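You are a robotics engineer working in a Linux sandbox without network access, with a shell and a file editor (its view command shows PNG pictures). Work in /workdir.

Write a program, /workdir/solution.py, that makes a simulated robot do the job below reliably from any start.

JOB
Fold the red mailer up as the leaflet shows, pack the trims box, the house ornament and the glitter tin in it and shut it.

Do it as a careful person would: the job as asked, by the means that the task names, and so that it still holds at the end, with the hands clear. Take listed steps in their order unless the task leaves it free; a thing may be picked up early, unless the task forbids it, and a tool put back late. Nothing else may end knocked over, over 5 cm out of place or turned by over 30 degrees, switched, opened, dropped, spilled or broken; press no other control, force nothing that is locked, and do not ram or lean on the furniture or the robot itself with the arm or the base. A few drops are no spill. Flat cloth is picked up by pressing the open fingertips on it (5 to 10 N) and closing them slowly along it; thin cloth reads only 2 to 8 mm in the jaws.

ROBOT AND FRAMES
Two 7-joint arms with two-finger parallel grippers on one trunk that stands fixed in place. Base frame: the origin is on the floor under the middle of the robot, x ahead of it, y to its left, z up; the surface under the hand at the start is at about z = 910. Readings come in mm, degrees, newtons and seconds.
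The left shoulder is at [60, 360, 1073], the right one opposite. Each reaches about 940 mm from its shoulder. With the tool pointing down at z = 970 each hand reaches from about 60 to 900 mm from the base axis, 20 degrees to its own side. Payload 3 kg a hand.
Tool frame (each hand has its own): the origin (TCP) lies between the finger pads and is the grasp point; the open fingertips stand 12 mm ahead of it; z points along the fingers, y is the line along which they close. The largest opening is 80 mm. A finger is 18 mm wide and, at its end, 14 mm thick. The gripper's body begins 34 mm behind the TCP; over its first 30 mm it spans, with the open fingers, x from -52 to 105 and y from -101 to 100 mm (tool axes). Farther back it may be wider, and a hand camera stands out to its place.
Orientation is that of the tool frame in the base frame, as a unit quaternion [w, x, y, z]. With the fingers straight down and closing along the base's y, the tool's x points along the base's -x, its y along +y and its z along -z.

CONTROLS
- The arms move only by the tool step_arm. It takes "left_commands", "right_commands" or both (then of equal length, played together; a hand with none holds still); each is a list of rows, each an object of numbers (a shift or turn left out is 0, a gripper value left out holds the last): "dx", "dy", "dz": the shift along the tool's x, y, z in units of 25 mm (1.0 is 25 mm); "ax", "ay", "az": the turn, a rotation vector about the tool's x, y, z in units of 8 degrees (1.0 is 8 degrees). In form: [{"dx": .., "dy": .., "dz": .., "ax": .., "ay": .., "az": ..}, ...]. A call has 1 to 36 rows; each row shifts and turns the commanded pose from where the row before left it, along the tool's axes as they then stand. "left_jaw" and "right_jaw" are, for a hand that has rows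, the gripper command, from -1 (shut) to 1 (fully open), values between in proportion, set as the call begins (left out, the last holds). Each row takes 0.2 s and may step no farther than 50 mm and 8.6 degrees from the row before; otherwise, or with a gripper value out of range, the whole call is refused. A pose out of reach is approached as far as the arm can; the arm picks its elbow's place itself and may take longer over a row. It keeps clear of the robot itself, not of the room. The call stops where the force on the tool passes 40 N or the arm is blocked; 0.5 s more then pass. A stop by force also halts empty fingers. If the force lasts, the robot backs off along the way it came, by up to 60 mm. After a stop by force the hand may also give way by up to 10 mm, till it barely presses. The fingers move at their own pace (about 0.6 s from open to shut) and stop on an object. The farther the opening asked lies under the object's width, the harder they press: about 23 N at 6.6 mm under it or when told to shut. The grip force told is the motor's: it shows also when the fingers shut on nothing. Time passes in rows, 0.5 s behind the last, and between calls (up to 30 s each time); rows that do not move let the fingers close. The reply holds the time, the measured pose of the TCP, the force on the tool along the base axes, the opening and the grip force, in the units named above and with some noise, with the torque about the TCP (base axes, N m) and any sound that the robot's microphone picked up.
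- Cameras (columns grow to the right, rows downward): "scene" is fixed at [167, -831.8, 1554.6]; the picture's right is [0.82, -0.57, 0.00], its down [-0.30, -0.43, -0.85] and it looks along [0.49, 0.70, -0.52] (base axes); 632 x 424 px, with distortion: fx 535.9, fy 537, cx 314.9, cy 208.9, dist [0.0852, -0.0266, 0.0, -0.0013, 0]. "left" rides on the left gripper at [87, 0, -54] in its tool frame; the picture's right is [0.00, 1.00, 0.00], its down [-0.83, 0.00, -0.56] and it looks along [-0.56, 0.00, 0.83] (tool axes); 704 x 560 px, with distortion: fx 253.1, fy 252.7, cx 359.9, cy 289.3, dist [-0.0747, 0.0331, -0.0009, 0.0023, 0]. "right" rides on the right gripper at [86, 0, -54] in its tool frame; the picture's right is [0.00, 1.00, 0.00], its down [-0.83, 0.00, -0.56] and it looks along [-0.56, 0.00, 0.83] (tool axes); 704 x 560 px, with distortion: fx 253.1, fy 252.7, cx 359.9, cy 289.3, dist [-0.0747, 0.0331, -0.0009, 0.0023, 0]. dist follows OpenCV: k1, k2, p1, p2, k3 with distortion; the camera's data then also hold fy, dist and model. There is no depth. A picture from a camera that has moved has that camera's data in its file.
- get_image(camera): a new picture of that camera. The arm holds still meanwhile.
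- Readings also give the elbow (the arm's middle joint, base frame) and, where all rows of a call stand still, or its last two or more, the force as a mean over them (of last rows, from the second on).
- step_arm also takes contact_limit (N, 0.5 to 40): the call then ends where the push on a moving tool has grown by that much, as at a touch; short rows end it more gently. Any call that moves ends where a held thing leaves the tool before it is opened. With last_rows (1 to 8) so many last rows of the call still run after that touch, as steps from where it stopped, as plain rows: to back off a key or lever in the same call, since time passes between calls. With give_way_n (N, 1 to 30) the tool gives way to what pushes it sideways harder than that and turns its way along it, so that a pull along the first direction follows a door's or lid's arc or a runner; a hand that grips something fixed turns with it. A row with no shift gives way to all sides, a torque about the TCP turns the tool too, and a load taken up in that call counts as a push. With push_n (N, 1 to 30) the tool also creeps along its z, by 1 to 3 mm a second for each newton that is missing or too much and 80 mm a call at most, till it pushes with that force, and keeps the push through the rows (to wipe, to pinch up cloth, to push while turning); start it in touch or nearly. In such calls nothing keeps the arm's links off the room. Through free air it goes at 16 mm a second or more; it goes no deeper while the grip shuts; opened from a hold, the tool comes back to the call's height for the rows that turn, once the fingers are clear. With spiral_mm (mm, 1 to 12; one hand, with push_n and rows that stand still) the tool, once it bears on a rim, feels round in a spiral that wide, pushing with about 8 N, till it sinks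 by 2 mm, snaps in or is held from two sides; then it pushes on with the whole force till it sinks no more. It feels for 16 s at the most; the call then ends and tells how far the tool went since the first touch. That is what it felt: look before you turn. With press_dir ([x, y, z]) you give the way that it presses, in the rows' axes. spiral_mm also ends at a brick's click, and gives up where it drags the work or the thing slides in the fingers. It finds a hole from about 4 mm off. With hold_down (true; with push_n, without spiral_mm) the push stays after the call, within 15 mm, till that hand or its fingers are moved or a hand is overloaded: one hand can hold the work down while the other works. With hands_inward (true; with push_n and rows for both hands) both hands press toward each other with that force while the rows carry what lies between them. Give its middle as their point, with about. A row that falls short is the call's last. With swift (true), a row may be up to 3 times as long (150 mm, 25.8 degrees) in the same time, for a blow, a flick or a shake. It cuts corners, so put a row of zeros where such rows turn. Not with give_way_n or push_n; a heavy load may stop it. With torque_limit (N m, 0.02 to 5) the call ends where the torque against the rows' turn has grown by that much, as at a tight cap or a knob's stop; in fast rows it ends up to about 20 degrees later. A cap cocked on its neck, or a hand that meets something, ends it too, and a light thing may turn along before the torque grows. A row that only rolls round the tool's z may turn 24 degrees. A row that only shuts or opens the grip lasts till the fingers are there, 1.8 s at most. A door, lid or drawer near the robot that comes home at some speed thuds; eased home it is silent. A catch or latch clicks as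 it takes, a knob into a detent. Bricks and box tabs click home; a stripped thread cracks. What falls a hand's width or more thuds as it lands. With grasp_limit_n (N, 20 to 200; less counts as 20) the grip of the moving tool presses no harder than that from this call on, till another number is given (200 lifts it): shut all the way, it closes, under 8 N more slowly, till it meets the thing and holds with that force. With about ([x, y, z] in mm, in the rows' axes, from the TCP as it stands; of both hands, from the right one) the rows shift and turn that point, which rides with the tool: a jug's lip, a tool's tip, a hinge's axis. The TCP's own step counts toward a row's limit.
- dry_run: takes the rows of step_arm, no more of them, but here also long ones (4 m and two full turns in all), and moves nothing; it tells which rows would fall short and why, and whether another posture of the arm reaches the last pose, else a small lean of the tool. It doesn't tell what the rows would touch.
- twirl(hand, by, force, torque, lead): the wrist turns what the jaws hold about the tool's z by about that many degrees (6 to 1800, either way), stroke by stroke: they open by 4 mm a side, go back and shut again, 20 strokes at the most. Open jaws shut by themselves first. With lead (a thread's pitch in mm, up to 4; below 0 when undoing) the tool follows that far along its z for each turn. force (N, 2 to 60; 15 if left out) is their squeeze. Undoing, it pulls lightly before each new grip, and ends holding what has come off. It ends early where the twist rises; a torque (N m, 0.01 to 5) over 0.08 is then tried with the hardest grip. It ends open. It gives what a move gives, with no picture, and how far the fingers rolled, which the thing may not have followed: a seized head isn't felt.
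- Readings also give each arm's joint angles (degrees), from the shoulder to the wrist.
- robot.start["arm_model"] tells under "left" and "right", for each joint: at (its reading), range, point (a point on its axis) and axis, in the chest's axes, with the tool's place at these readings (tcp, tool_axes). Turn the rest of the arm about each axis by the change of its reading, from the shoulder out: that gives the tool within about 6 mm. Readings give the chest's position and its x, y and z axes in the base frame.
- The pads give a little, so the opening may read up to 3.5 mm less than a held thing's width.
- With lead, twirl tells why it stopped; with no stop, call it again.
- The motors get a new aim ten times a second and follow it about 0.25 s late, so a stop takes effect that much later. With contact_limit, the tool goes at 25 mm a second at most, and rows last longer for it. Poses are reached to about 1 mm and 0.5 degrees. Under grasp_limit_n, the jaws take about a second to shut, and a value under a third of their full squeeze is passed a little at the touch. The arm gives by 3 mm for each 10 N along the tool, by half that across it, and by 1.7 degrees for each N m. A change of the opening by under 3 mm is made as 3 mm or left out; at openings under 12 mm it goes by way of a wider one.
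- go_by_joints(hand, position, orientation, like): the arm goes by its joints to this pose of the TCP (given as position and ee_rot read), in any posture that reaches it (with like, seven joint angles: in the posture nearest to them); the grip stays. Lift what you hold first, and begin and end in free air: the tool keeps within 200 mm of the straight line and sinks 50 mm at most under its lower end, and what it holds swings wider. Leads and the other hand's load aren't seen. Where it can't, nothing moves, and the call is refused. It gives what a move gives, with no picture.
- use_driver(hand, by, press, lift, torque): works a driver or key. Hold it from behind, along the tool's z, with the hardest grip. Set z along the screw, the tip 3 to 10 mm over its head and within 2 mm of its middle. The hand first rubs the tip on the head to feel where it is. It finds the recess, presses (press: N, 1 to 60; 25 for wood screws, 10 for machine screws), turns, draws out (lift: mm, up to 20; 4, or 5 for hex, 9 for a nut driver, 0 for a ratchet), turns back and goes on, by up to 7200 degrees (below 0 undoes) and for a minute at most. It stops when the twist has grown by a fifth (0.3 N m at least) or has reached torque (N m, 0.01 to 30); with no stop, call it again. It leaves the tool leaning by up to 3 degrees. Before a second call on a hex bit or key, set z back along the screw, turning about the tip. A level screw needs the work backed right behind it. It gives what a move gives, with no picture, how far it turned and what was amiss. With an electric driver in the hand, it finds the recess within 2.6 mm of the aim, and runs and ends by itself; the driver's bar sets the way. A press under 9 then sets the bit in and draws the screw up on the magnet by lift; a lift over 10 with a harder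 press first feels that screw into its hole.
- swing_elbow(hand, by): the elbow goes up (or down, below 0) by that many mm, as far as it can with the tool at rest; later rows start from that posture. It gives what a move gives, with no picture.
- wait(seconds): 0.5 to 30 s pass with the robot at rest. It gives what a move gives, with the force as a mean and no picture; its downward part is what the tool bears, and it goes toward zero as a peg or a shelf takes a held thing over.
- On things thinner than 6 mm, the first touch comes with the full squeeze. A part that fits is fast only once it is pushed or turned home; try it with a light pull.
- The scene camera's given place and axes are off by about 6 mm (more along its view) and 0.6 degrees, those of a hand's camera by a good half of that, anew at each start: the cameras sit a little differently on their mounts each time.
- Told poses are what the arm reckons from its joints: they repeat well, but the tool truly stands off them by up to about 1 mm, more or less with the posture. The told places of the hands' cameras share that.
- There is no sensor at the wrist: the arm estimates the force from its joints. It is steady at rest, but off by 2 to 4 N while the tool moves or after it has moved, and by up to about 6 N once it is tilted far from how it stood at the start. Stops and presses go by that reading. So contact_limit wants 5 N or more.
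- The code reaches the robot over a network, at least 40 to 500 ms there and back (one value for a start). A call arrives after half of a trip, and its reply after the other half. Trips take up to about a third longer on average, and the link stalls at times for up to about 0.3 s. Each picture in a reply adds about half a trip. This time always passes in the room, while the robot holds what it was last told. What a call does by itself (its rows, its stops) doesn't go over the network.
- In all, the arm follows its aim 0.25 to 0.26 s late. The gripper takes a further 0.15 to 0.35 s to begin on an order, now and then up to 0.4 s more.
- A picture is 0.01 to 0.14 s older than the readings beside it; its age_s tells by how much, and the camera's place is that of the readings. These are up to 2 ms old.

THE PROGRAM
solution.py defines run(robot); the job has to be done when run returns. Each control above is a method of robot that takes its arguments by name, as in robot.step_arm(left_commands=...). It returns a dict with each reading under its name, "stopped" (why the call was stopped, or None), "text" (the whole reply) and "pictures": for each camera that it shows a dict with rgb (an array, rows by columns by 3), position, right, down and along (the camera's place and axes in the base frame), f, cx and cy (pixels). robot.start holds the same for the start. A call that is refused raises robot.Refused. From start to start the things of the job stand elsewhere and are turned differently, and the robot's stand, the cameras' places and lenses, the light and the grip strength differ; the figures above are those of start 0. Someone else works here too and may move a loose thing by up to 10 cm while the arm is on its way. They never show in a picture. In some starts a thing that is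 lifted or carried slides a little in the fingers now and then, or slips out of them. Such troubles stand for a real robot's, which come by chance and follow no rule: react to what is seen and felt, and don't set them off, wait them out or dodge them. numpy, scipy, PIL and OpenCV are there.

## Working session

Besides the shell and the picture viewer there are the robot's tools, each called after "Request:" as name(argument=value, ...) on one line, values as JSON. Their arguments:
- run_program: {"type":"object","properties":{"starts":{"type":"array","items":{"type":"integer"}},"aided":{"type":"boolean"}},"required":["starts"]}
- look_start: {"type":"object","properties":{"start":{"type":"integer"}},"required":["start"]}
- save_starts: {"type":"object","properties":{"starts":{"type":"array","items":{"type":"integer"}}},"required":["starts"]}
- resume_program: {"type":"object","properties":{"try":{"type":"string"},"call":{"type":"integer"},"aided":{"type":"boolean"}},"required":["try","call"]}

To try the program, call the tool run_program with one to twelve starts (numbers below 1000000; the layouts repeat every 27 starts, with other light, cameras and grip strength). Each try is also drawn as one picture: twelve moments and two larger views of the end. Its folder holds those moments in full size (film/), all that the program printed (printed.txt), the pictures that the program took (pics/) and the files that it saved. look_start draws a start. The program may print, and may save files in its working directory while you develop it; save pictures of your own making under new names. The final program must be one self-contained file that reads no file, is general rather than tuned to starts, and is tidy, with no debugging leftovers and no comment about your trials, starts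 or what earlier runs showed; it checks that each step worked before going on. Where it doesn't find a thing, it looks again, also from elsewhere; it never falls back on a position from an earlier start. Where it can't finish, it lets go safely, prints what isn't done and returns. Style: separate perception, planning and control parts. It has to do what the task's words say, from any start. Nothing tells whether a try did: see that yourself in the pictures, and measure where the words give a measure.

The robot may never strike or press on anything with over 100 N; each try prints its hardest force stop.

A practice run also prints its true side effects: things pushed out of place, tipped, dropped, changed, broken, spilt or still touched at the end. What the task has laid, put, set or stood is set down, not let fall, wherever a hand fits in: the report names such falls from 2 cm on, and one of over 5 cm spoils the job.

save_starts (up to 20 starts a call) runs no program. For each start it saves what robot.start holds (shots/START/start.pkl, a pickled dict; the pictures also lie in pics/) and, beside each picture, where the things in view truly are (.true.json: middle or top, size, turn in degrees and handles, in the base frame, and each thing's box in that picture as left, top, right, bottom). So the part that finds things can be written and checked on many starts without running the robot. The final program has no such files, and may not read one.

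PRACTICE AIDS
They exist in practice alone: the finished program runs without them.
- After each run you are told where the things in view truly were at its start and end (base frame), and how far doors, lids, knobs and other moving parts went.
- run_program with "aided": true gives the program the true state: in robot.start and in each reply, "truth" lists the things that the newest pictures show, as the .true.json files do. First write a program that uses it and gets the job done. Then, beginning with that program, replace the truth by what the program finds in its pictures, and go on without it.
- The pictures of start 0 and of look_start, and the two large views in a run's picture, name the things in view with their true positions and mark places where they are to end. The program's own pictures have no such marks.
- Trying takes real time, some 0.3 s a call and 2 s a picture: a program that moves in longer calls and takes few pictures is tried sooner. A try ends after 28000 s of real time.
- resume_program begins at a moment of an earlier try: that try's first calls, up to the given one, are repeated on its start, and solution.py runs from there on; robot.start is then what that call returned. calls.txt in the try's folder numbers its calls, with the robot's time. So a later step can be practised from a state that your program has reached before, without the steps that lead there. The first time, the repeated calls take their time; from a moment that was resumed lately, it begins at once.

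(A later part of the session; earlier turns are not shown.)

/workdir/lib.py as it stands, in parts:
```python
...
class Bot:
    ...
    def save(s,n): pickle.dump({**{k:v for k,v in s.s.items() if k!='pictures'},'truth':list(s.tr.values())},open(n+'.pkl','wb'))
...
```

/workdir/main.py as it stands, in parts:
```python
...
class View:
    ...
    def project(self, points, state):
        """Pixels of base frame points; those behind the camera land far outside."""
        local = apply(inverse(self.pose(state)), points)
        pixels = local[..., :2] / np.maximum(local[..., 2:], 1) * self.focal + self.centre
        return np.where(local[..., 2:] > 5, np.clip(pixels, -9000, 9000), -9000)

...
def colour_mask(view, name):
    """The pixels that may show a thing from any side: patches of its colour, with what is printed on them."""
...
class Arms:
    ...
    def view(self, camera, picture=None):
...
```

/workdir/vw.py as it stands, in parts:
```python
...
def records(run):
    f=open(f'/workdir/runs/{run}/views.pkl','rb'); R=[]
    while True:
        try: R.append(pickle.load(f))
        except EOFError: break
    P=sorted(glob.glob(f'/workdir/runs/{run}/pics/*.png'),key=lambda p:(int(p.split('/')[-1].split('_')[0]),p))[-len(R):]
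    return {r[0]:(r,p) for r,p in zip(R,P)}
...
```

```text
truly, at the start (base frame, mm): red mailer middle [544.0, 33.0, 911.0], turned -87.0 degrees; trims box middle [801.0, -123.0, 919.0], turned 152.0 degrees; red mailer inside top [548.0, 33.0, 913.0], turned -87.0 degrees; house ornament middle [611.0, -285.0, 919.0], turned -99.0 degrees; glitter tin middle [794.0, -245.0, 919.0], turned 31.0 degrees; window wall middle [442.0, -390.0, 949.0], turned -135.0 degrees; window wall middle [472.0, -420.0, 949.0], turned -135.0 degrees; snowy tree middle [565.0, -357.0, 957.0], turned -90.0 degrees; red door gable middle [502.0, -450.0, 975.0], turned -135.0 degrees; red mailer right inner wall middle [555.0, -173.0, 911.0], turned to 0.0 degrees (shut 90.0, open 0.0); blue window gable middle [531.0, -479.0, 975.0], turned -135.0 degrees; wall holder middle [487.0, -435.0, 919.0], turned -135.0 degrees; snowy tree middle [618.0, -410.0, 957.0], turned -90.0 degrees; red mailer right wall top middle [553.0, -137.0, 911.0], turned to 0.0 degrees (shut 90.0, open 0.0); red mailer left wall top middle [536.0, 203.0, 911.0], turned to 0.0 degrees (shut 90.0, open 0.0); red mailer left outer wall middle [538.0, 165.0, 911.0], turned to -0.0 degrees (shut 90.0, open 0.0)
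truly, at the end (base frame, mm): red mailer right wall top middle [567.0, -11.0, 980.0], turned to 87.7 degrees (shut 90.0, open 0.0); red mailer left wall top middle [563.0, 179.0, 980.0], turned to 88.9 degrees (shut 90.0, open 0.0); red mailer right front ear middle [537.0, -12.0, 944.0], turned to 89.5 degrees (shut 90.0, open 0.0); red mailer left front ear middle [532.0, 179.0, 944.0], turned to 89.5 degrees (shut 90.0, open 0.0); red mailer right lid wing middle [568.0, -2.0, 953.0], turned to 91.0 degrees (shut 90.0, open 0.0); red mailer left lid wing middle [564.0, 171.0, 953.0], turned to 91.4 degrees (shut 90.0, open 0.0); red mailer right outer wall middle [567.0, -14.0, 946.0], turned to 89.6 degrees (shut 90.0, open 0.0); red mailer left outer wall middle [563.0, 183.0, 946.0], turned to 89.6 degrees (shut 90.0, open 0.0); red mailer right inner wall middle [567.0, -7.0, 946.0], turned to 91.7 degrees (shut 90.0, open 0.0); red mailer left inner wall middle [563.0, 176.0, 946.0], turned to 90.5 degrees (shut 90.0, open 0.0); red mailer lid middle [565.0, 84.0, 978.0], turned to 90.2 degrees (shut 90.0, open 0.0); red mailer tuck flap middle [514.0, 83.0, 947.0], turned to 89.5 degrees (shut 90.0, open 0.0); red mailer front wall middle [511.0, 83.0, 945.0], turned to 89.2 degrees (shut 90.0, open 0.0); red mailer back wall middle [618.0, 86.0, 946.0], turned to 91.1 degrees (shut 90.0, open 0.0); dishwasher tablet middle [620.0, 360.0, 917.0], turned -66.0 degrees; dishwasher tablet middle [635.0, 420.0, 917.0], turned -78.0 degrees
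truly, parts that move: red mailer right inner wall turns from 90 (shut) to 0 (open) degrees: 0 at the start, 0 to 110.6 on the way, 91.7 at the end; red mailer right wall top turns from 90 (shut) to 0 (open) degrees: 0 at the start, -0.5 to 98.3 on the way, 87.7 at the end; red mailer left wall top turns from 90 (shut) to 0 (open) degrees: 0 at the start, 0 to 99.1 on the way, 88.9 at the end; red mailer left outer wall turns from 90 (shut) to 0 (open) degrees: -0 at the start, -0.2 to 90.4 on the way, 89.6 at the end; red mailer right outer wall turns from 90 (shut) to 0 (open) degrees: -0 at the start, -1.9 to 90.3 on the way, 89.6 at the end; red mailer left back ear turns from 90 (shut) to 0 (open) degrees: 0 at the start, -27.6 to 135.4 on the way, 89.5 at the end; red mailer right back ear turns from 90 (shut) to 0 (open) degrees: 0 at the start, -27.6 to 134.5 on the way, 89.5 at the end; red mailer left inner wall turns from 90 (shut) to 0 (open) degrees: 0 at the start, 0 to 110.4 on the way, 90.5 at the end
Trying to pack the trims box: the thing left the fingers.

start 140: the program ran to its end; ended at 1183 s after 692 calls; force stops 0; side effects: none; picture: runs/168_start140/film.png
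truly, at the start (base frame, mm): red mailer middle [684.0, 62.0, 911.0], turned 21.0 degrees; trims box middle [745.0, -137.0, 919.0], turned 99.0 degrees; red mailer inside top [683.0, 66.0, 913.0], turned 21.0 degrees; house ornament middle [531.0, -139.0, 919.0], turned -147.0 degrees; glitter tin middle [637.0, -220.0, 919.0], turned 6.0 degrees; red mailer lid middle [622.0, 225.0, 911.0], turned to -0.0 degrees (shut 90.0, open 0.0); window wall middle [442.0, -340.0, 949.0], turned -135.0 degrees; red mailer back wall middle [653.0, 145.0, 911.0], turned to -0.0 degrees (shut 90.0, open 0.0); red mailer right lid wing middle [727.0, 265.0, 911.0], turned to 0.0 degrees (shut 90.0, open 0.0); red mailer tuck flap middle [592.0, 303.0, 911.0], turned to -0.0 degrees (shut 90.0, open 0.0); window wall middle [472.0, -370.0, 949.0], turned -135.0 degrees; snowy tree middle [565.0, -307.0, 957.0], turned -90.0 degrees; red mailer right back ear middle [764.0, 185.0, 911.0], turned to 0.0 degrees (shut 90.0, open 0.0); red door gable middle [502.0, -400.0, 975.0], turned -135.0 degrees; red mailer left lid wing middle [517.0, 185.0, 911.0], turned to 0.0 degrees (shut 90.0, open 0.0); red mailer left back ear middle [542.0, 101.0, 911.0], turned to 0.0 degrees (shut 90.0, open 0.0)
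truly, at the end (base frame, mm): red mailer right wall top middle [561.0, 3.0, 980.0], turned to 88.8 degrees (shut 90.0, open 0.0); red mailer left wall top middle [561.0, 194.0, 980.0], turned to 89.4 degrees (shut 90.0, open 0.0); red mailer left front ear middle [530.0, 194.0, 944.0], turned to 89.5 degrees (shut 90.0, open 0.0); red mailer right lid wing middle [562.0, 12.0, 952.0], turned to 92.1 degrees (shut 90.0, open 0.0); red mailer right outer wall middle [561.0, 0.0, 946.0], turned to 89.6 degrees (shut 90.0, open 0.0); red mailer left lid wing middle [562.0, 185.0, 952.0], turned to 92.1 degrees (shut 90.0, open 0.0); red mailer right inner wall middle [561.0, 7.0, 946.0], turned to 90.6 degrees (shut 90.0, open 0.0); red mailer left outer wall middle [561.0, 197.0, 946.0], turned to 89.6 degrees (shut 90.0, open 0.0); red mailer left inner wall middle [561.0, 190.0, 946.0], turned to 90.0 degrees (shut 90.0, open 0.0); red mailer lid middle [561.0, 99.0, 977.0], turned to 91.4 degrees (shut 90.0, open 0.0); red mailer front wall middle [506.0, 99.0, 945.0], turned to 89.3 degrees (shut 90.0, open 0.0); dishwasher tablet middle [620.0, 410.0, 917.0], turned -66.0 degrees; window wall middle [442.0, -340.0, 949.0], turned -135.0 degrees; snowy tree middle [565.0, -307.0, 957.0], turned -90.0 degrees; dishwasher tablet middle [635.0, 470.0, 917.0], turned -78.0 degrees; dishwasher program dial middle [453.0, 365.0, 797.0], turned to 0.0 degrees (shut 0.0, open 240.0)
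truly, parts that move: red mailer lid turns from 90 (shut) to 0 (open) degrees: -0 at the start, -6.5 to 91.4 on the way, 91.4 at the end; red mailer back wall turns from 90 (shut) to 0 (open) degrees: -0 at the start, -0.1 to 149.1 on the way, 91.1 at the end; red mailer right lid wing turns from 90 (shut) to 0 (open) degrees: 0 at the start, -0.9 to 170.3 on the way, 92.1 at the end; red mailer tuck flap turns from 90 (shut) to 0 (open) degrees: -0 at the start, -0 to 107.6 on the way, 88.2 at the end; red mailer right back ear turns from 90 (shut) to 0 (open) degrees: 0 at the start, -28.9 to 135.2 on the way, 89.5 at the end; red mailer left lid wing turns from 90 (shut) to 0 (open) degrees: 0 at the start, -0.7 to 171.6 on the way, 92.1 at the end; red mailer left back ear turns from 90 (shut) to 0 (open) degrees: 0 at the start, -28.9 to 134.7 on the way, 89.5 at the end; red mailer left front ear turns from 90 (shut) to 0 (open) degrees: -0 at the start, -26 to 124.3 on the way, 89.5 at the end

start 160: the program ran to its end; ended at 1076 s after 670 calls; force stops 0; side effects: none; picture: runs/168_start160/film.png
truly, at the start (base frame, mm): red mailer middle [532.0, 155.0, 911.0], turned -90.0 degrees; trims box middle [792.0, -54.0, 919.0], turned -21.0 degrees; red mailer inside top [536.0, 155.0, 913.0], turned -90.0 degrees; house ornament middle [600.0, -149.0, 919.0], turned -112.0 degrees; glitter tin middle [696.0, -150.0, 919.0], turned 128.0 degrees; red mailer left back ear middle [619.0, 274.0, 911.0], turned to 0.0 degrees (shut 90.0, open 0.0); red mailer left outer wall middle [533.0, 288.0, 911.0], turned to -0.0 degrees (shut 90.0, open 0.0); red mailer left wall top middle [533.0, 325.0, 911.0], turned to 0.0 degrees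 (shut 90.0, open 0.0); red mailer left lid wing middle [707.0, 266.0, 911.0], turned to 0.0 degrees (shut 90.0, open 0.0); red mailer left inner wall middle [533.0, 362.0, 911.0], turned to 0.0 degrees (shut 90.0, open 0.0); red mailer back wall middle [620.0, 155.0, 911.0], turned to -0.0 degrees (shut 90.0, open 0.0); red mailer left front ear middle [446.0, 274.0, 911.0], turned to -0.0 degrees (shut 90.0, open 0.0); red mailer lid middle [707.0, 154.0, 911.0], turned to -0.0 degrees (shut 90.0, open 0.0); snowy tree middle [565.0, -257.0, 957.0], turned -90.0 degrees; dishwasher tablet middle [620.0, 460.0, 917.0], turned -66.0 degrees; window wall middle [442.0, -290.0, 949.0], turned -135.0 degrees
truly, at the end (base frame, mm): red mailer right wall top middle [567.0, 4.0, 980.0], turned to 87.9 degrees (shut 90.0, open 0.0); red mailer left wall top middle [563.0, 194.0, 979.0], turned to 90.7 degrees (shut 90.0, open 0.0); red mailer right front ear middle [537.0, 3.0, 944.0], turned to 89.5 degrees (shut 90.0, open 0.0); red mailer right lid wing middle [568.0, 12.0, 952.0], turned to 90.7 degrees (shut 90.0, open 0.0); red mailer right outer wall middle [567.0, 0.0, 946.0], turned to 89.6 degrees (shut 90.0, open 0.0); red mailer left lid wing middle [565.0, 186.0, 952.0], turned to 90.0 degrees (shut 90.0, open 0.0); red mailer right inner wall middle [567.0, 8.0, 946.0], turned to 91.5 degrees (shut 90.0, open 0.0); red mailer left outer wall middle [563.0, 197.0, 946.0], turned to 89.6 degrees (shut 90.0, open 0.0); red mailer left inner wall middle [563.0, 190.0, 946.0], turned to 88.7 degrees (shut 90.0, open 0.0); red mailer lid middle [565.0, 99.0, 977.0], turned to 91.5 degrees (shut 90.0, open 0.0); red mailer front wall middle [511.0, 98.0, 945.0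], turned to 89.3 degrees (shut 90.0, open 0.0); window wall middle [442.0, -290.0, 949.0], turned -135.0 degrees; snowy tree middle [565.0, -257.0, 957.0], turned -90.0 degrees; window wall middle [472.0, -320.0, 949.0], turned -135.0 degrees; red door gable middle [502.0, -350.0, 975.0], turned -135.0 degrees; dishwasher tablet middle [620.0, 460.0, 917.0], turned -66.0 degrees
truly, parts that move: red mailer left back ear turns from 90 (shut) to 0 (open) degrees: 0 at the start, -26.2 to 133.3 on the way, 89.5 at the end; red mailer left outer wall turns from 90 (shut) to 0 (open) degrees: -0 at the start, -0 to 90.3 on the way, 89.6 at the end; red mailer left wall top turns from 90 (shut) to 0 (open) degrees: 0 at the start, 0 to 99.1 on the way, 90.7 at the end; red mailer left lid wing turns from 90 (shut) to 0 (open) degrees: 0 at the start, -0.7 to 169.1 on the way, 90 at the end; red mailer left inner wall turns from 90 (shut) to 0 (open) degrees: 0 at the start, 0 to 106.6 on the way, 88.7 at the end; red mailer back wall turns from 90 (shut) to 0 (open) degrees: -0 at the start, -0.1 to 148.1 on the way, 91 at the end; red mailer left front ear turns from 90 (shut) to 0 (open) degrees: -0 at the start, -28.1 to 125.9 on the way, 89.5 at the end; red mailer lid turns from 90 (shut) to 0 (open) degrees: -0 at the start, -6.8 to 91.5 on the way, 91.5 at the end

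start 166: the program ran to its end; ended at 1257 s after 624 calls; force stops 0; side effects: none; picture: runs/168_start166/film.png
truly, at the start (base frame, mm): red mailer middle [636.0, 121.0, 911.0], turned -96.0 degrees; trims box middle [799.0, -124.0, 919.0], turned -98.0 degrees; red mailer inside top [640.0, 120.0, 913.0], turned -96.0 degrees; house ornament middle [598.0, -211.0, 919.0], turned -33.0 degrees; glitter tin middle [725.0, -208.0, 919.0], turned -158.0 degrees; snowy tree middle [615.0, -307.0, 957.0], turned -90.0 degrees; red door gable middle [552.0, -400.0, 975.0], turned -135.0 degrees; window wall middle [492.0, -340.0, 949.0], turned -135.0 degrees; red mailer left front ear middle [562.0, 248.0, 911.0], turned to -0.0 degrees (shut 90.0, open 0.0); window wall middle [522.0, -370.0, 949.0], turned -135.0 degrees; red mailer left outer wall middle [650.0, 252.0, 911.0], turned to -0.0 degrees (shut 90.0, open 0.0); red mailer front wall middle [548.0, 130.0, 911.0], turned to 0.0 degrees (shut 90.0, open 0.0); blue window gable middle [581.0, -430.0, 975.0], turned -135.0 degrees; red mailer left wall top middle [654.0, 289.0, 911.0], turned to 0.0 degrees (shut 90.0, open 0.0); snowy tree middle [668.0, -360.0, 957.0], turned -90.0 degrees; red mailer left inner wall middle [658.0, 326.0, 911.0], turned to 0.0 degrees (shut 90.0, open 0.0)
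truly, at the end (base frame, mm): red mailer right wall top middle [570.0, 3.0, 980.0], turned to 89.9 degrees (shut 90.0, open 0.0); red mailer left wall top middle [569.0, 193.0, 980.0], turned to 89.7 degrees (shut 90.0, open 0.0); red mailer right front ear middle [539.0, 3.0, 944.0], turned to 89.5 degrees (shut 90.0, open 0.0); red mailer left front ear middle [539.0, 193.0, 944.0], turned to 89.5 degrees (shut 90.0, open 0.0); red mailer right lid wing middle [571.0, 12.0, 953.0], turned to 93.7 degrees (shut 90.0, open 0.0); red mailer left lid wing middle [571.0, 183.0, 953.0], turned to 94.0 degrees (shut 90.0, open 0.0); red mailer right outer wall middle [570.0, -1.0, 946.0], turned to 89.6 degrees (shut 90.0, open 0.0); red mailer left outer wall middle [569.0, 196.0, 946.0], turned to 89.6 degrees (shut 90.0, open 0.0); red mailer right inner wall middle [570.0, 6.0, 946.0], turned to 89.5 degrees (shut 90.0, open 0.0); red mailer left inner wall middle [569.0, 189.0, 946.0], turned to 89.7 degrees (shut 90.0, open 0.0); red mailer lid middle [570.0, 98.0, 978.0], turned to 90.9 degrees (shut 90.0, open 0.0); red mailer front wall middle [515.0, 98.0, 945.0], turned to 89.3 degrees (shut 90.0, open 0.0); red mailer tuck flap middle [518.0, 98.0, 945.0], turned to 88.8 degrees (shut 90.0, open 0.0); window wall middle [492.0, -340.0, 949.0], turned -135.0 degrees; dishwasher tablet middle [670.0, 410.0, 917.0], turned -66.0 degrees; snowy tree middle [615.0, -307.0, 957.0], turned -90.0 degrees
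truly, parts that move: red mailer left front ear turns from 90 (shut) to 0 (open) degrees: -0 at the start, -25.4 to 124.3 on the way, 89.5 at the end; red mailer left outer wall turns from 90 (shut) to 0 (open) degrees: -0 at the start, -0 to 90.3 on the way, 89.6 at the end; red mailer front wall turns from 90 (shut) to 0 (open) degrees: 0 at the start, 0 to 146 on the way, 89.3 at the end; red mailer left wall top turns from 90 (shut) to 0 (open) degrees: 0 at the start, 0 to 98.8 on the way, 89.7 at the end; red mailer left inner wall turns from 90 (shut) to 0 (open) degrees: 0 at the start, 0 to 109.2 on the way, 89.7 at the end; red mailer right wall top turns from 90 (shut) to 0 (open) degrees: 0 at the start, -0.6 to 99 on the way, 89.9 at the end; red mailer right outer wall turns from 90 (shut) to 0 (open) degrees: -0 at the start, -0 to 90.4 on the way, 89.6 at the end; red mailer right inner wall turns from 90 (shut) to 0 (open) degrees: 0 at the start, 0 to 102.3 on the way, 89.5 at the end
```

```bash
cd /workdir; awk '/^== 9/,/^== 11/' runs/168_start131/log.txt | grep -v "^  \.#[0-9]* t=" | cut -c1-190 | head -50; grep -n "^def \|^class " src/p3_things.py
```

```text
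== 9 pack the house ornament call 435 t=708
 #441 house ornament True [ 676 -221  -90] err (array([ 0.9, -1.2,  0. , -0.3]), 0) [410.7 123.9   9. ]
 #444 house ornament True [ 676 -222  -90] err (array([ 1.2, -1.6,  0. ,  0.3]), 0) [410.7 123.9   9. ]
  .#447 MOVED house ornament [ 675 -222  919  -91] -> [ 677 -221  951  -91    0] since 446
  .#450 MOVED house ornament [ 677 -221  951  -91] -> [ 525 -102  952  117   20] since 447
  .#452 MOVED house ornament [ 525 -102  952  117] -> [528 -56 935  81  88] since 450
  #452 put_in>carry:2034 stopped in row 12 (right hand): the held thing left the tool; the commanded pose is now the measured one heard: thud
== TROUBLE #452 the thing left the fingers
 #461 pack>look 0.88 [558 193 -91] err [ 0.7 -0.2  0.1]
 #493 fallen house ornament True 0.63 h75 [548 242  15] true [528 -55 935 -30  90]
 #501 fallen house ornament True 0.80 h0 [562 247 -95] true [528 -55 935 -30  90]
 #507 pack>look 0.87 [558 193 -91] err [ 0.7 -0.2  0.1]
== 10 pack the glitter tin call 507 t=843
 #513 glitter tin True [ 559 -164   38] err (array([-0.6, -0.5,  0. , 30.3]), 0) [356.7   7.9   9. ]
 #516 glitter tin True [ 560 -164   38] err (array([ 0.3,  0.1,  0. , 30.4]), 0) [356.7   7.9   9. ]
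  .#519 MOVED glitter tin [ 560 -165  919    8] -> [ 560 -164  951    8    0] since 518
  #520 DRY reaches>_in_reach:1666 right hand would fall short: row 16, 17, 18 (row 16: joint 1 at its end (1 is at the shoulder); short by 9.0 mm and 0.0 degrees; another posture of the arm 
  #521 DRY reaches>_in_reach:1666 right hand would fall short: row 16, 17, 18 (row 16: joint 1 at its end (1 is at the shoulder); short by 9.0 mm and 0.0 degrees; another posture of the arm 
  #522 DRY reaches>_in_reach:1666 right hand would fall short: row 17, 18, 19 (row 17: joint 1 at its end (1 is at the shoulder); short by 26.0 mm and 0.0 degrees; another posture of the arm
  .#524 MOVED glitter tin [ 560 -164  951    8] -> [529 -97 951 142   1] since 519
  #525 DRY carry>_in_reach:1666 right hand would fall short: row 11, 12, 13, 14, 15, 17 (row 11: joint 1 at its end (1 is at the shoulder); short by 9.0 mm and 0.0 degrees; another posture o
== TROUBLE #525 a move of the right hand is out of reach
  .#527 MOVED glitter tin [529 -97 951 142] -> [ 545 -131  951    8    0] since 524
  .#528 MOVED glitter tin [ 545 -131  951    8] -> [ 560 -164  951    8    0] since 527
  .#529 MOVED glitter tin [ 560 -164  951    8] -> [ 560 -164  919    8    0] since 528
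  #541 go_by_joints retire>take_posture:1602  [  1 -22  44 137  30  26 -20] [-12 -34   6 132   3  82  -8]
 #545 pack>look 0.89 [558 193 -91] err [ 0.8 -0.3  0.1]
 #558 glitter tin True [ 561 -164   39] err (array([ 1.4, -0.2,  0. , 30.6]), 0) [356.6   8.    9. ]
 #564 begin>look 0.88 [558 193 -91] err [ 0.5 -0.1  0.1]
 #570 glitter tin True [ 560 -164   39] err (array([ 0.1,  0.1,  0. , 30.6]), 0) [356.8   8.2   9. ]
 #573 glitter tin True [ 561 -163   39] err (array([ 0.7,  0.8,  0. , 30.6]), 0) [356.8   8.2   9. ]
  .#576 MOVED glitter tin [ 560 -164  919    8] -> [ 561 -164  951    8    1] since 575
  .#579 MOVED glitter tin [ 561 -164  951    8] -> [529 -97 951 141   1] since 576
  .#581 MOVED glitter tin [529 -97 951 141] -> [ 557  192 1028  134    0] since 579
 #583 check put_in 0.75 [ 0.3 -1.4  0.2] true [-0.5  0.1 -0.1]
  .#585 MOVED glitter tin [ 557  192 1028  134] -> [555 193 943 134   0] since 583
  .#586 MOVED glitter tin [555 193 943 134] -> [556 193 922 134   0] since 585
  #586 INBOX glitter tin [ 0. -1.  0.]
 #589 glitter tin True [555 192 164] err (array([-1.3, -0.8,  0. , 29.6]), 0) [-0.1 -1.5 12. ]
 #595 pack>look 0.90 [558 193 -91] err [ 0.6 -0.2  0.1]
== 11 fold the lid's wings call 595 t=1011
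3:def top_colours(name, x, y):
25:def depth_in(outline, x, y):
33:def features(rgb):
38:def detail(view, points, state):
44:def in_sight(view, points, state):
51:def search_things(views, state, names, grid, z):
80:def fit_thing(views, state, name, pose, spread=(10, 10, 0, 0, 0, 15)):
119:def body_points(name):
123:def rests(name):
133:def colour_mask(view, name):
145:def search_fallen(views, state, name, ways):
182:def bare_counter(view, state):
200:def find_counter_edge(views, state):
233:def carve_heights(views, state):
250:def slope_heights(views, state, place):
```

```bash
cd /workdir && sed -n '119,180p' src/p3_things.py; cat vw.py; python - <<'E'
import vw
R=[r for r in vw.records('168_start131') if 452<r[0]<502]
print([(r[0],r[1]) for r in R])
E
```

```text
def body_points(name):
    return np.array([(x, y, z) for x, y in THINGS[name] for z in (0, THING_HEIGHT)], float)


def rests(name):
    """The poses in which a fallen thing can lie over the origin: face down, or on an edge along x."""
    outline = np.array(THINGS[name], float)
    yield turn("y", 180, (0, 0, THING_HEIGHT / 2))
    for a, b in list(zip(outline, np.roll(outline, -1, 0)))[:1 if name == "glitter tin" else 3]:
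        pose = turn("x", 90) @ turn("z", -bearing(*(b - a)))
        points = apply(pose, body_points(name))
        yield shift(*-(points.min(0) + points.max(0) * (1, 1, 0)) / (2, 2, 1)) @ pose


def colour_mask(view, name):
    """The pixels that may show a thing from any side: patches of its colour, with what is printed on them."""
    r, g, b = cv2.split(view.rgb)
    white = (view.rgb.min(-1) > 1.7 * np.median(view.rgb.min(-1)[view.red < 0.5])) & (view.red < 0.5)
    tint = {"trims box": (g - np.maximum(r, b)) / (g + 12), "glitter tin": (b - np.maximum(r, g)) / (b + 12)}
    mask = np.uint8((tint[name] > 0.16 if name in tint else white) * view.shown)
    mask = cv2.morphologyEx(mask, cv2.MORPH_CLOSE, np.ones((5, 5)))
    for outline in cv2.findContours(mask, cv2.RETR_EXTERNAL, cv2.CHAIN_APPROX_SIMPLE)[0] if name in tint else ():
        cv2.fillConvexPoly(mask, cv2.convexHull(outline), 1)
    return mask * np.uint8(view.shown)


def search_fallen(views, state, name, ways):
    """Looks for a thing by its colour and its silhouettes alone, as it rests in one of these ways. Gives
    how well they match, from 0 to 1, the level pose under it and how it rests on that."""
    z = state["z"]
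    masks, body = [colour_mask(view, name) for view in views], body_points(name)

    def match(place, rest):
        scores = []
        for view, mask in zip(views, masks):
            pixels = view.project(apply(flat_pose(*place[:2], z, place[2]) @ rest, body), state)
            if sample(view.shown, pixels).mean() > 0.8:
                corner = np.maximum(pixels.min(0).astype(int) - 8, 0)
                window = tuple(map(slice, corner[::-1], pixels.max(0).astype(int)[::-1] + 9))
                inside = cv2.fillConvexPoly(np.zeros_like(mask[window]),
                                            cv2.convexHull(np.int32((pixels - corner) * 8)), 1, shift=3)
                near = cv2.dilate(inside, np.ones((11, 11)))
                union = (inside * view.shown[window] + (near - inside) * mask[window]).sum()
                scores.append((inside & mask[window]).sum() / union)
        return sum(scores) / (len(scores) + 0.1)

    guesses = []
    for view, mask in zip(views, masks):
        _, _, blobs, middles = cv2.connectedComponentsWithStats(mask)
        eye, rays = view.pose(state)[:3, 3], view.rays(middles[1:], state)
        for area, ray in zip(blobs[1:, cv2.CC_STAT_AREA], rays):
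            distance = (z + 20 - eye[2]) / min(ray[2], -0.01)
            if distance < 700 and 500 < area * distance ** 2 / view.focal.prod() < 9000:
                guesses += [((*(eye + ray * distance)[:2], yaw), rest) for yaw in range(0, 360, 30) for rest in ways]
    best = (0.0, None, None)
    for place, rest in sorted(guesses, key=lambda guess: -match(*guess))[:12]:
        for step in (12, 8, 6, 4, 3, 2, 1.5, 1):
            place = max((place + step * np.array(way) for way in itertools.product((0, -1, 1), repeat=3)),
                        key=lambda option: match(option, rest))
        best = max(best, (match(place, rest), flat_pose(*place[:2], z, place[2]), rest), key=lambda fit: fit[0])
    return best

"""vw.views(run) -> {call: (View, state, things, truth)} from a dev run"""
import pickle,glob,numpy as np
from PIL import Image
from main import *
def records(run):
    f=open(f'/workdir/runs/{run}/views.pkl','rb'); R=[]
    while True:
        try: R.append(pickle.load(f))
        except EOFError: break
    P=sorted(glob.glob(f'/workdir/runs/{run}/pics/*.png'),key=lambda p:(int(p.split('/')[-1].split('_')[0]),p))[-len(R):]
    return {r[0]:(r,p) for r,p in zip(R,P)}
def view(rec):
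    (n,c,pic,rd,st,th,tr),p=rec
    class Rb: start=rd
    return Arms(Rb).view(c,{**pic,'rgb':np.array(Image.open(p).convert('RGB'))}),st,th,trTraceback (most recent call last):
  File "<stdin>", line 2, in <module>
TypeError: 'int' object is not subscriptable
```

```bash
cd /workdir && python - <<'E'
import vw,cv2
from main import *
from PIL import Image
R=vw.records('168_start131')
ks=[k for k in R if 461<k<502]; print([(k,R[k][0][1]) for k in ks])
im=Image.new('RGB',(440*5,350*4))
for i,k in enumerate(ks[:10]):
    v,st,th,tr=vw.view(R[k])
    a=np.array(Image.open(R[k][1]).convert('RGB')); m=colour_mask(v,'house ornament')*255
    p=v.project(np.array([[528,-55,935.]]),st)[0]
    cv2.circle(a,tuple(int(x) for x in p),30,(0,255,0),2)
    m=cv2.cvtColor(m,cv2.COLOR_GRAY2RGB); cv2.circle(m,tuple(int(x) for x in p),30,(0,255,0),2)
    im.paste(Image.fromarray(a).resize((440,350)),(440*(i%5),700*(i//5)))
    im.paste(Image.fromarray(m).resize((440,350)),(440*(i%5),700*(i//5)+350))
im.resize((1760,1120)).save('/tmp/a.png')
E
```

```text
[(466, 'right'), (470, 'right'), (474, 'right'), (478, 'right'), (483, 'left'), (488, 'right'), (493, 'left'), (497, 'left'), (501, 'left')]
```

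View /tmp/a.png

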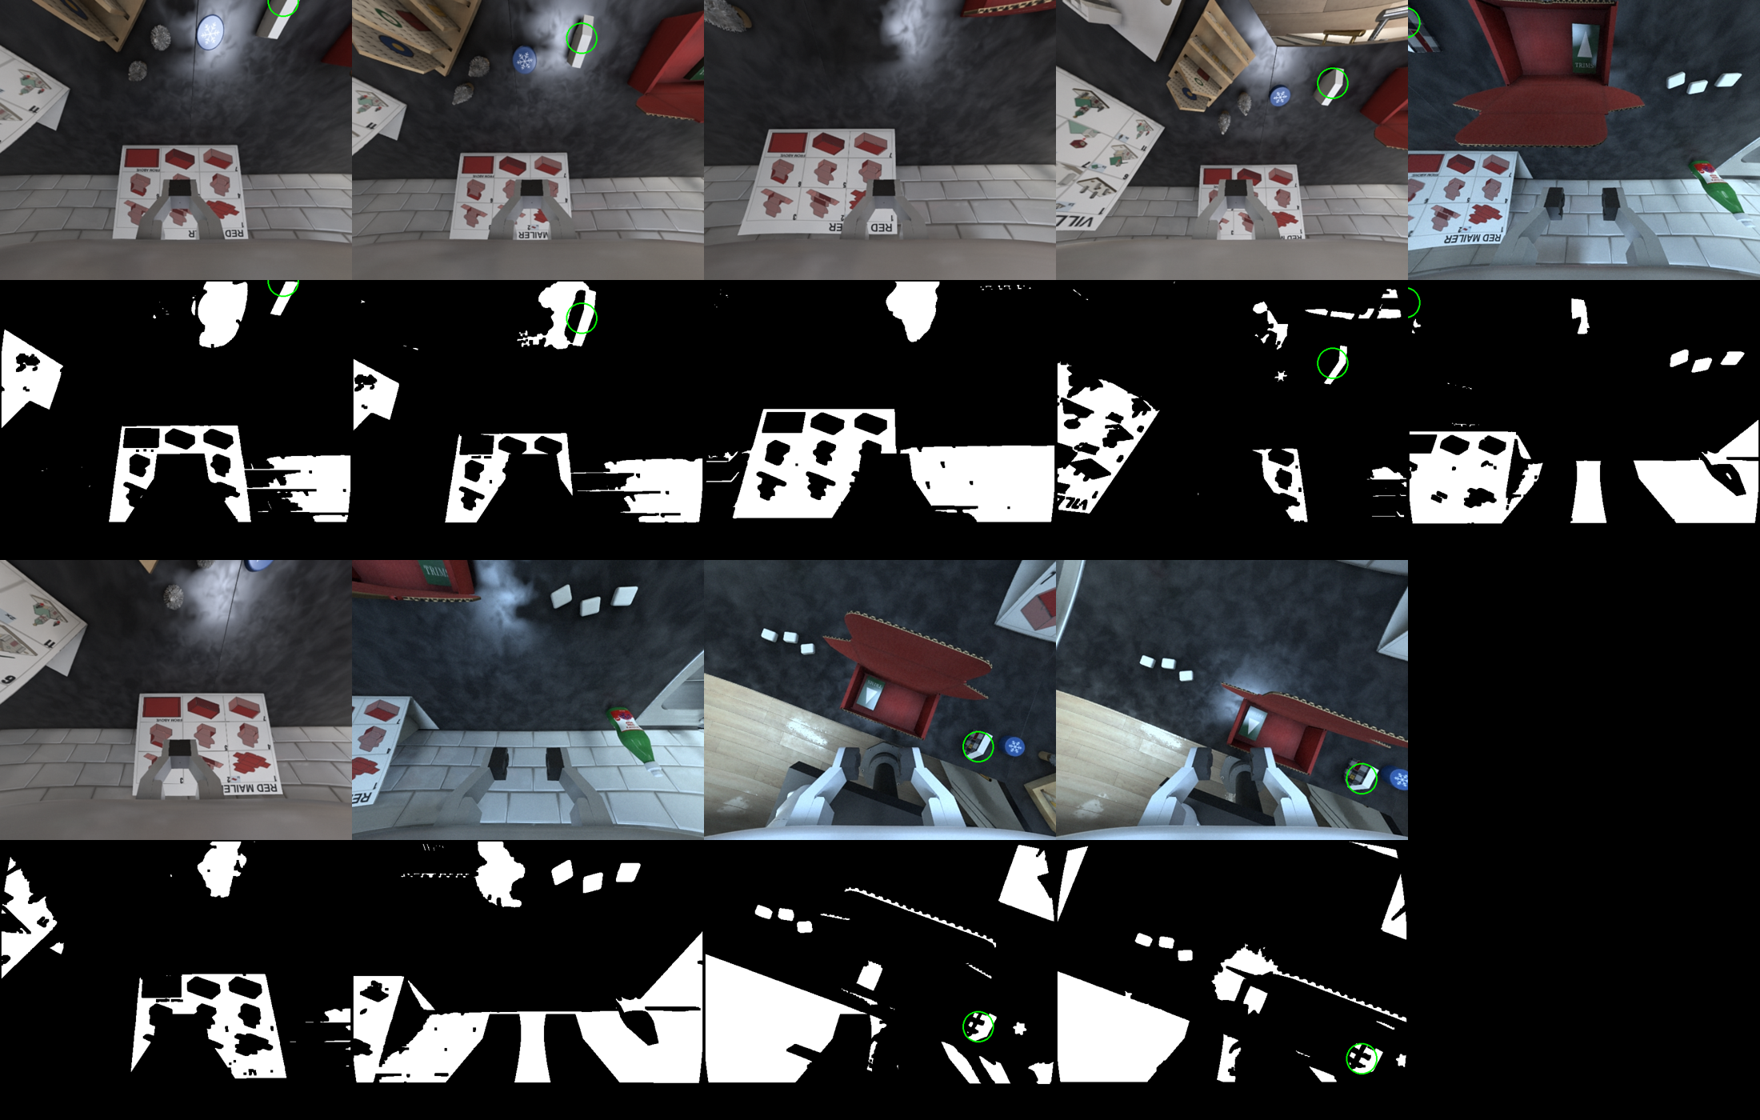

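```bash
cd /workdir && for f in $(grep -l " fallen " runs/*/log.txt); do d=$(dirname $f); [ -f $d/views.pkl ] && echo $(basename $d) $(grep " fallen " $f | head -3 | sed 's/fallen//; s/house ornament/H/; s/trims box/B/; s/glitter tin/T/; s/  */ /g' | tr '\n' ';' | cut -c1-200); done; sed -n '16,70p' src/p2_see.py; sed -n '3,50p' src/p3_things.py
```

```text
116_start41 #473 B True 0.67 h80 [ 760 -195 86] true [ 759 -194 950 -90 90]; #510 B True 0.85 h0 [ 706 -195 93] true [ 709 -195 919 -90 180]; #518 B True 0.72 h0 [ 710 -194 92] true [ 709 -195 919 -90 180];
133_start81 #480 H True 0.75 h75 [525 194 170] true [515 91 922 -90 0]; #488 H True 0.81 h0 [527 195 -96] true [515 91 922 -90 0];
153_start122 #620 B True 0.78 h50 [538 -32 0] true [537 -32 935 -90 90]; #629 B True 0.66 h0 [519 -41 90] true [537 -32 935 -90 90]; #644 B True 0.63 h0 [538 -42 84] true [537 -32 935 -90 90];
154_start122 #620 B True 0.90 h50 [538 -32 0] true [537 -32 935 -90 90]; #629 B True 0.78 h50 [539 -32 2] true [537 -32 935 -90 90]; #677 B True 0.88 h50 [538 -31 -1] true [537 -32 935 -90 90];
157_start138 #464 B True 0.65 h50 [538 62 136] true [542 50 948 -89 45]; #473 B True 0.72 h0 [536 45 98] true [542 50 948 -89 45];
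168_start111 #514 H True 0.80 h50 [ 433 -533 -42] true [539 -92 919 -95 180]; #523 H True 0.69 h0 [540 -93 82] true [539 -92 919 -95 180]; #539 H True 0.73 h0 [ 657 -653 -47] true [539 -92 919 -95 180];
168_start119 #638 T True 0.92 h0 [ 566 -115 27] true [ 565 -115 919 -52 180]; #647 T True 0.87 h0 [ 568 -115 6] true [ 565 -115 919 -52 180]; #660 T True 0.88 h0 [ 564 -114 6] true [ 565 -115 919 -52 180];
168_start131 #493 H True 0.63 h75 [548 242 15] true [528 -55 935 -30 90]; #501 H True 0.80 h0 [562 247 -95] true [528 -55 935 -30 90];
class View:
    """A picture without its distortion, with what in it is red and what the robot hides."""

    def __init__(self, camera, picture, hands):
        """hands: name: (pose, opening, elbow) at the time of the picture."""
        self.camera = camera
        self.focal = np.array([picture["f"], picture.get("fy", picture["f"])])
        self.centre = np.array([picture["cx"], picture["cy"]])
        axes = np.column_stack([picture[key] for key in ("right", "down", "along")])
        self.told = make_pose(picture["position"], Rotation.from_matrix(axes).as_matrix())
        lens = np.diag([*self.focal, 1.0])
        lens[:2, 2] = self.centre
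        distortion = np.array(picture.get("dist", np.zeros(5)), float)
        rgb = np.asarray(picture["rgb"], np.float32)
        self.rgb = cv2.GaussianBlur(cv2.undistort(rgb, lens, distortion), (0, 0), 0.6)
        covered = cv2.undistort(np.ones(rgb.shape[:2], np.float32), lens, distortion) > 0.99
        shown = (covered & ~self._robot_mask(hands)).astype(np.uint8)
        self.shown = cv2.erode(shown, np.ones((7, 7)), borderValue=0).astype(np.float32)
        r, g, b = cv2.split(self.rgb)
        self.red_level = np.maximum(np.minimum(r - g, r - 2 * g + b), 0)
        self.red = np.clip((self.red_level / (r + 12) - 0.12) / 0.3, 0, 1)

    def pose(self, state):
        """The camera's pose, corrected by the mount errors that the state holds."""
        error = [state.get(key, 0.0) for key in MOUNT_KEYS[self.camera]]
        return self.told @ make_pose(error[:3], Rotation.from_rotvec(error[3:], True).as_matrix())

    def project(self, points, state):
        """Pixels of base frame points; those behind the camera land far outside."""
        local = apply(inverse(self.pose(state)), points)
        pixels = local[..., :2] / np.maximum(local[..., 2:], 1) * self.focal + self.centre
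        return np.where(local[..., 2:] > 5, np.clip(pixels, -9000, 9000), -9000)

    def rays(self, pixels, state):
        local = np.concatenate([(pixels - self.centre) / self.focal, np.ones_like(pixels[:, :1])], 1)
        return local @ self.pose(state)[:3, :3].T

    def _robot_mask(self, hands):
        mask = np.zeros(self.rgb.shape[:2], np.uint8)
        cube = np.array(corners((-55, 55), (-55, 55), (-55, 55)))
        for name, (pose, opening, elbow) in hands.items():
            parts = [apply(pose, part) for part in hand_parts(opening)]
            if name == self.camera:
                parts = parts[:1] + parts[6:]
            else:
                parts.append(np.vstack([apply(pose, (0, 0, -WRIST)) + cube, elbow + cube]))
            for part in parts:
                pixels = self.project(wire_points(part, 9), {})
                pixels = pixels[pixels[:, 0] > -9000]
                if len(pixels) > 2:
                    cv2.fillConvexPoly(mask, cv2.convexHull(pixels.astype(np.int32)), 1)
        margin = 5 if self.camera == "scene" else 17
        return cv2.dilate(mask, np.ones((margin, margin))) > 0


def top_colours(name, x, y):
    """How a thing that lies on the dark counter looks from above, at these places on it."""
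    white = (225, 225, 225)
    if name == "trims box":
        layers = [(True, (55, 105, 65)), ((y > -10) & (np.abs(x) < (32 - y) * 0.345), white),
                  ((np.abs(x) < 19) & (np.abs(y + 24.5) < 4), (105, 145, 115))]
    elif name == "house ornament":
        column, row = np.abs(np.abs(x) - 13.7) < 7, np.abs(wrap(y - 3, 28.3)) < 7
        layers = [(True, (70, 70, 75)), (column | row, (125, 125, 125)), (column & row, white),
                  ((np.abs(x) < 5.5) & (y < -12), (150, 55, 60)),
                  ((np.abs(x) < 5.5) & (np.abs(y - 8) < 5.5), (215, 185, 100))]
    else:
        radius, angle = np.hypot(x, y), np.abs(wrap(bearing(x, y), 60))
        out, aside = radius * cos(angle), radius * sin(angle)
        twigs = (aside < 4) & ((np.abs(out - aside - 9) < 1) | (np.abs(out - aside - 13) < 0.7))
        layers = [(True, (55, 85, 160)), ((radius < 18) & ((aside < 0.9) | twigs), white)]
    colours = np.full((*x.shape, 3), 50, np.float32)
    for where, colour in layers:
        colours[where & (depth_in(THINGS[name], x, y) > 0)] = colour
    return colours


def depth_in(outline, x, y):
    """How far places lie inside a convex, counter-clockwise outline."""
    outline = np.array(outline, float)
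    sides = np.roll(outline, -1, 0) - outline
    sides /= np.linalg.norm(sides, axis=1, keepdims=True)
    return np.min([dx * (y - b) - dy * (x - a) for (a, b), (dx, dy) in zip(outline, sides)], 0)


def features(rgb):
    """Brightness and, weighted more, two colour differences."""
    return (rgb @ np.array([[0.33, 1.5, -0.5], [0.33, -1.5, -0.5], [0.33, 0, 1]])).astype(np.float32)


def detail(view, points, state):
    """How many pixels of the view a square mm of a level face at the points fills."""
    to_eye = view.pose(state)[:3, 3] - points
    return view.focal.prod() * np.maximum(to_eye[..., 2], 0) / np.linalg.norm(to_eye, axis=-1) ** 3


def in_sight(view, points, state):
    """Which points neither the robot nor the mailer hides."""
    eye = view.pose(state)[:3, 3]
    clear = RIMS.depths(panel_poses(state), eye, points - eye) > 1
    return clear & (sample(view.shown, view.project(points, state)) > 0.99)
```

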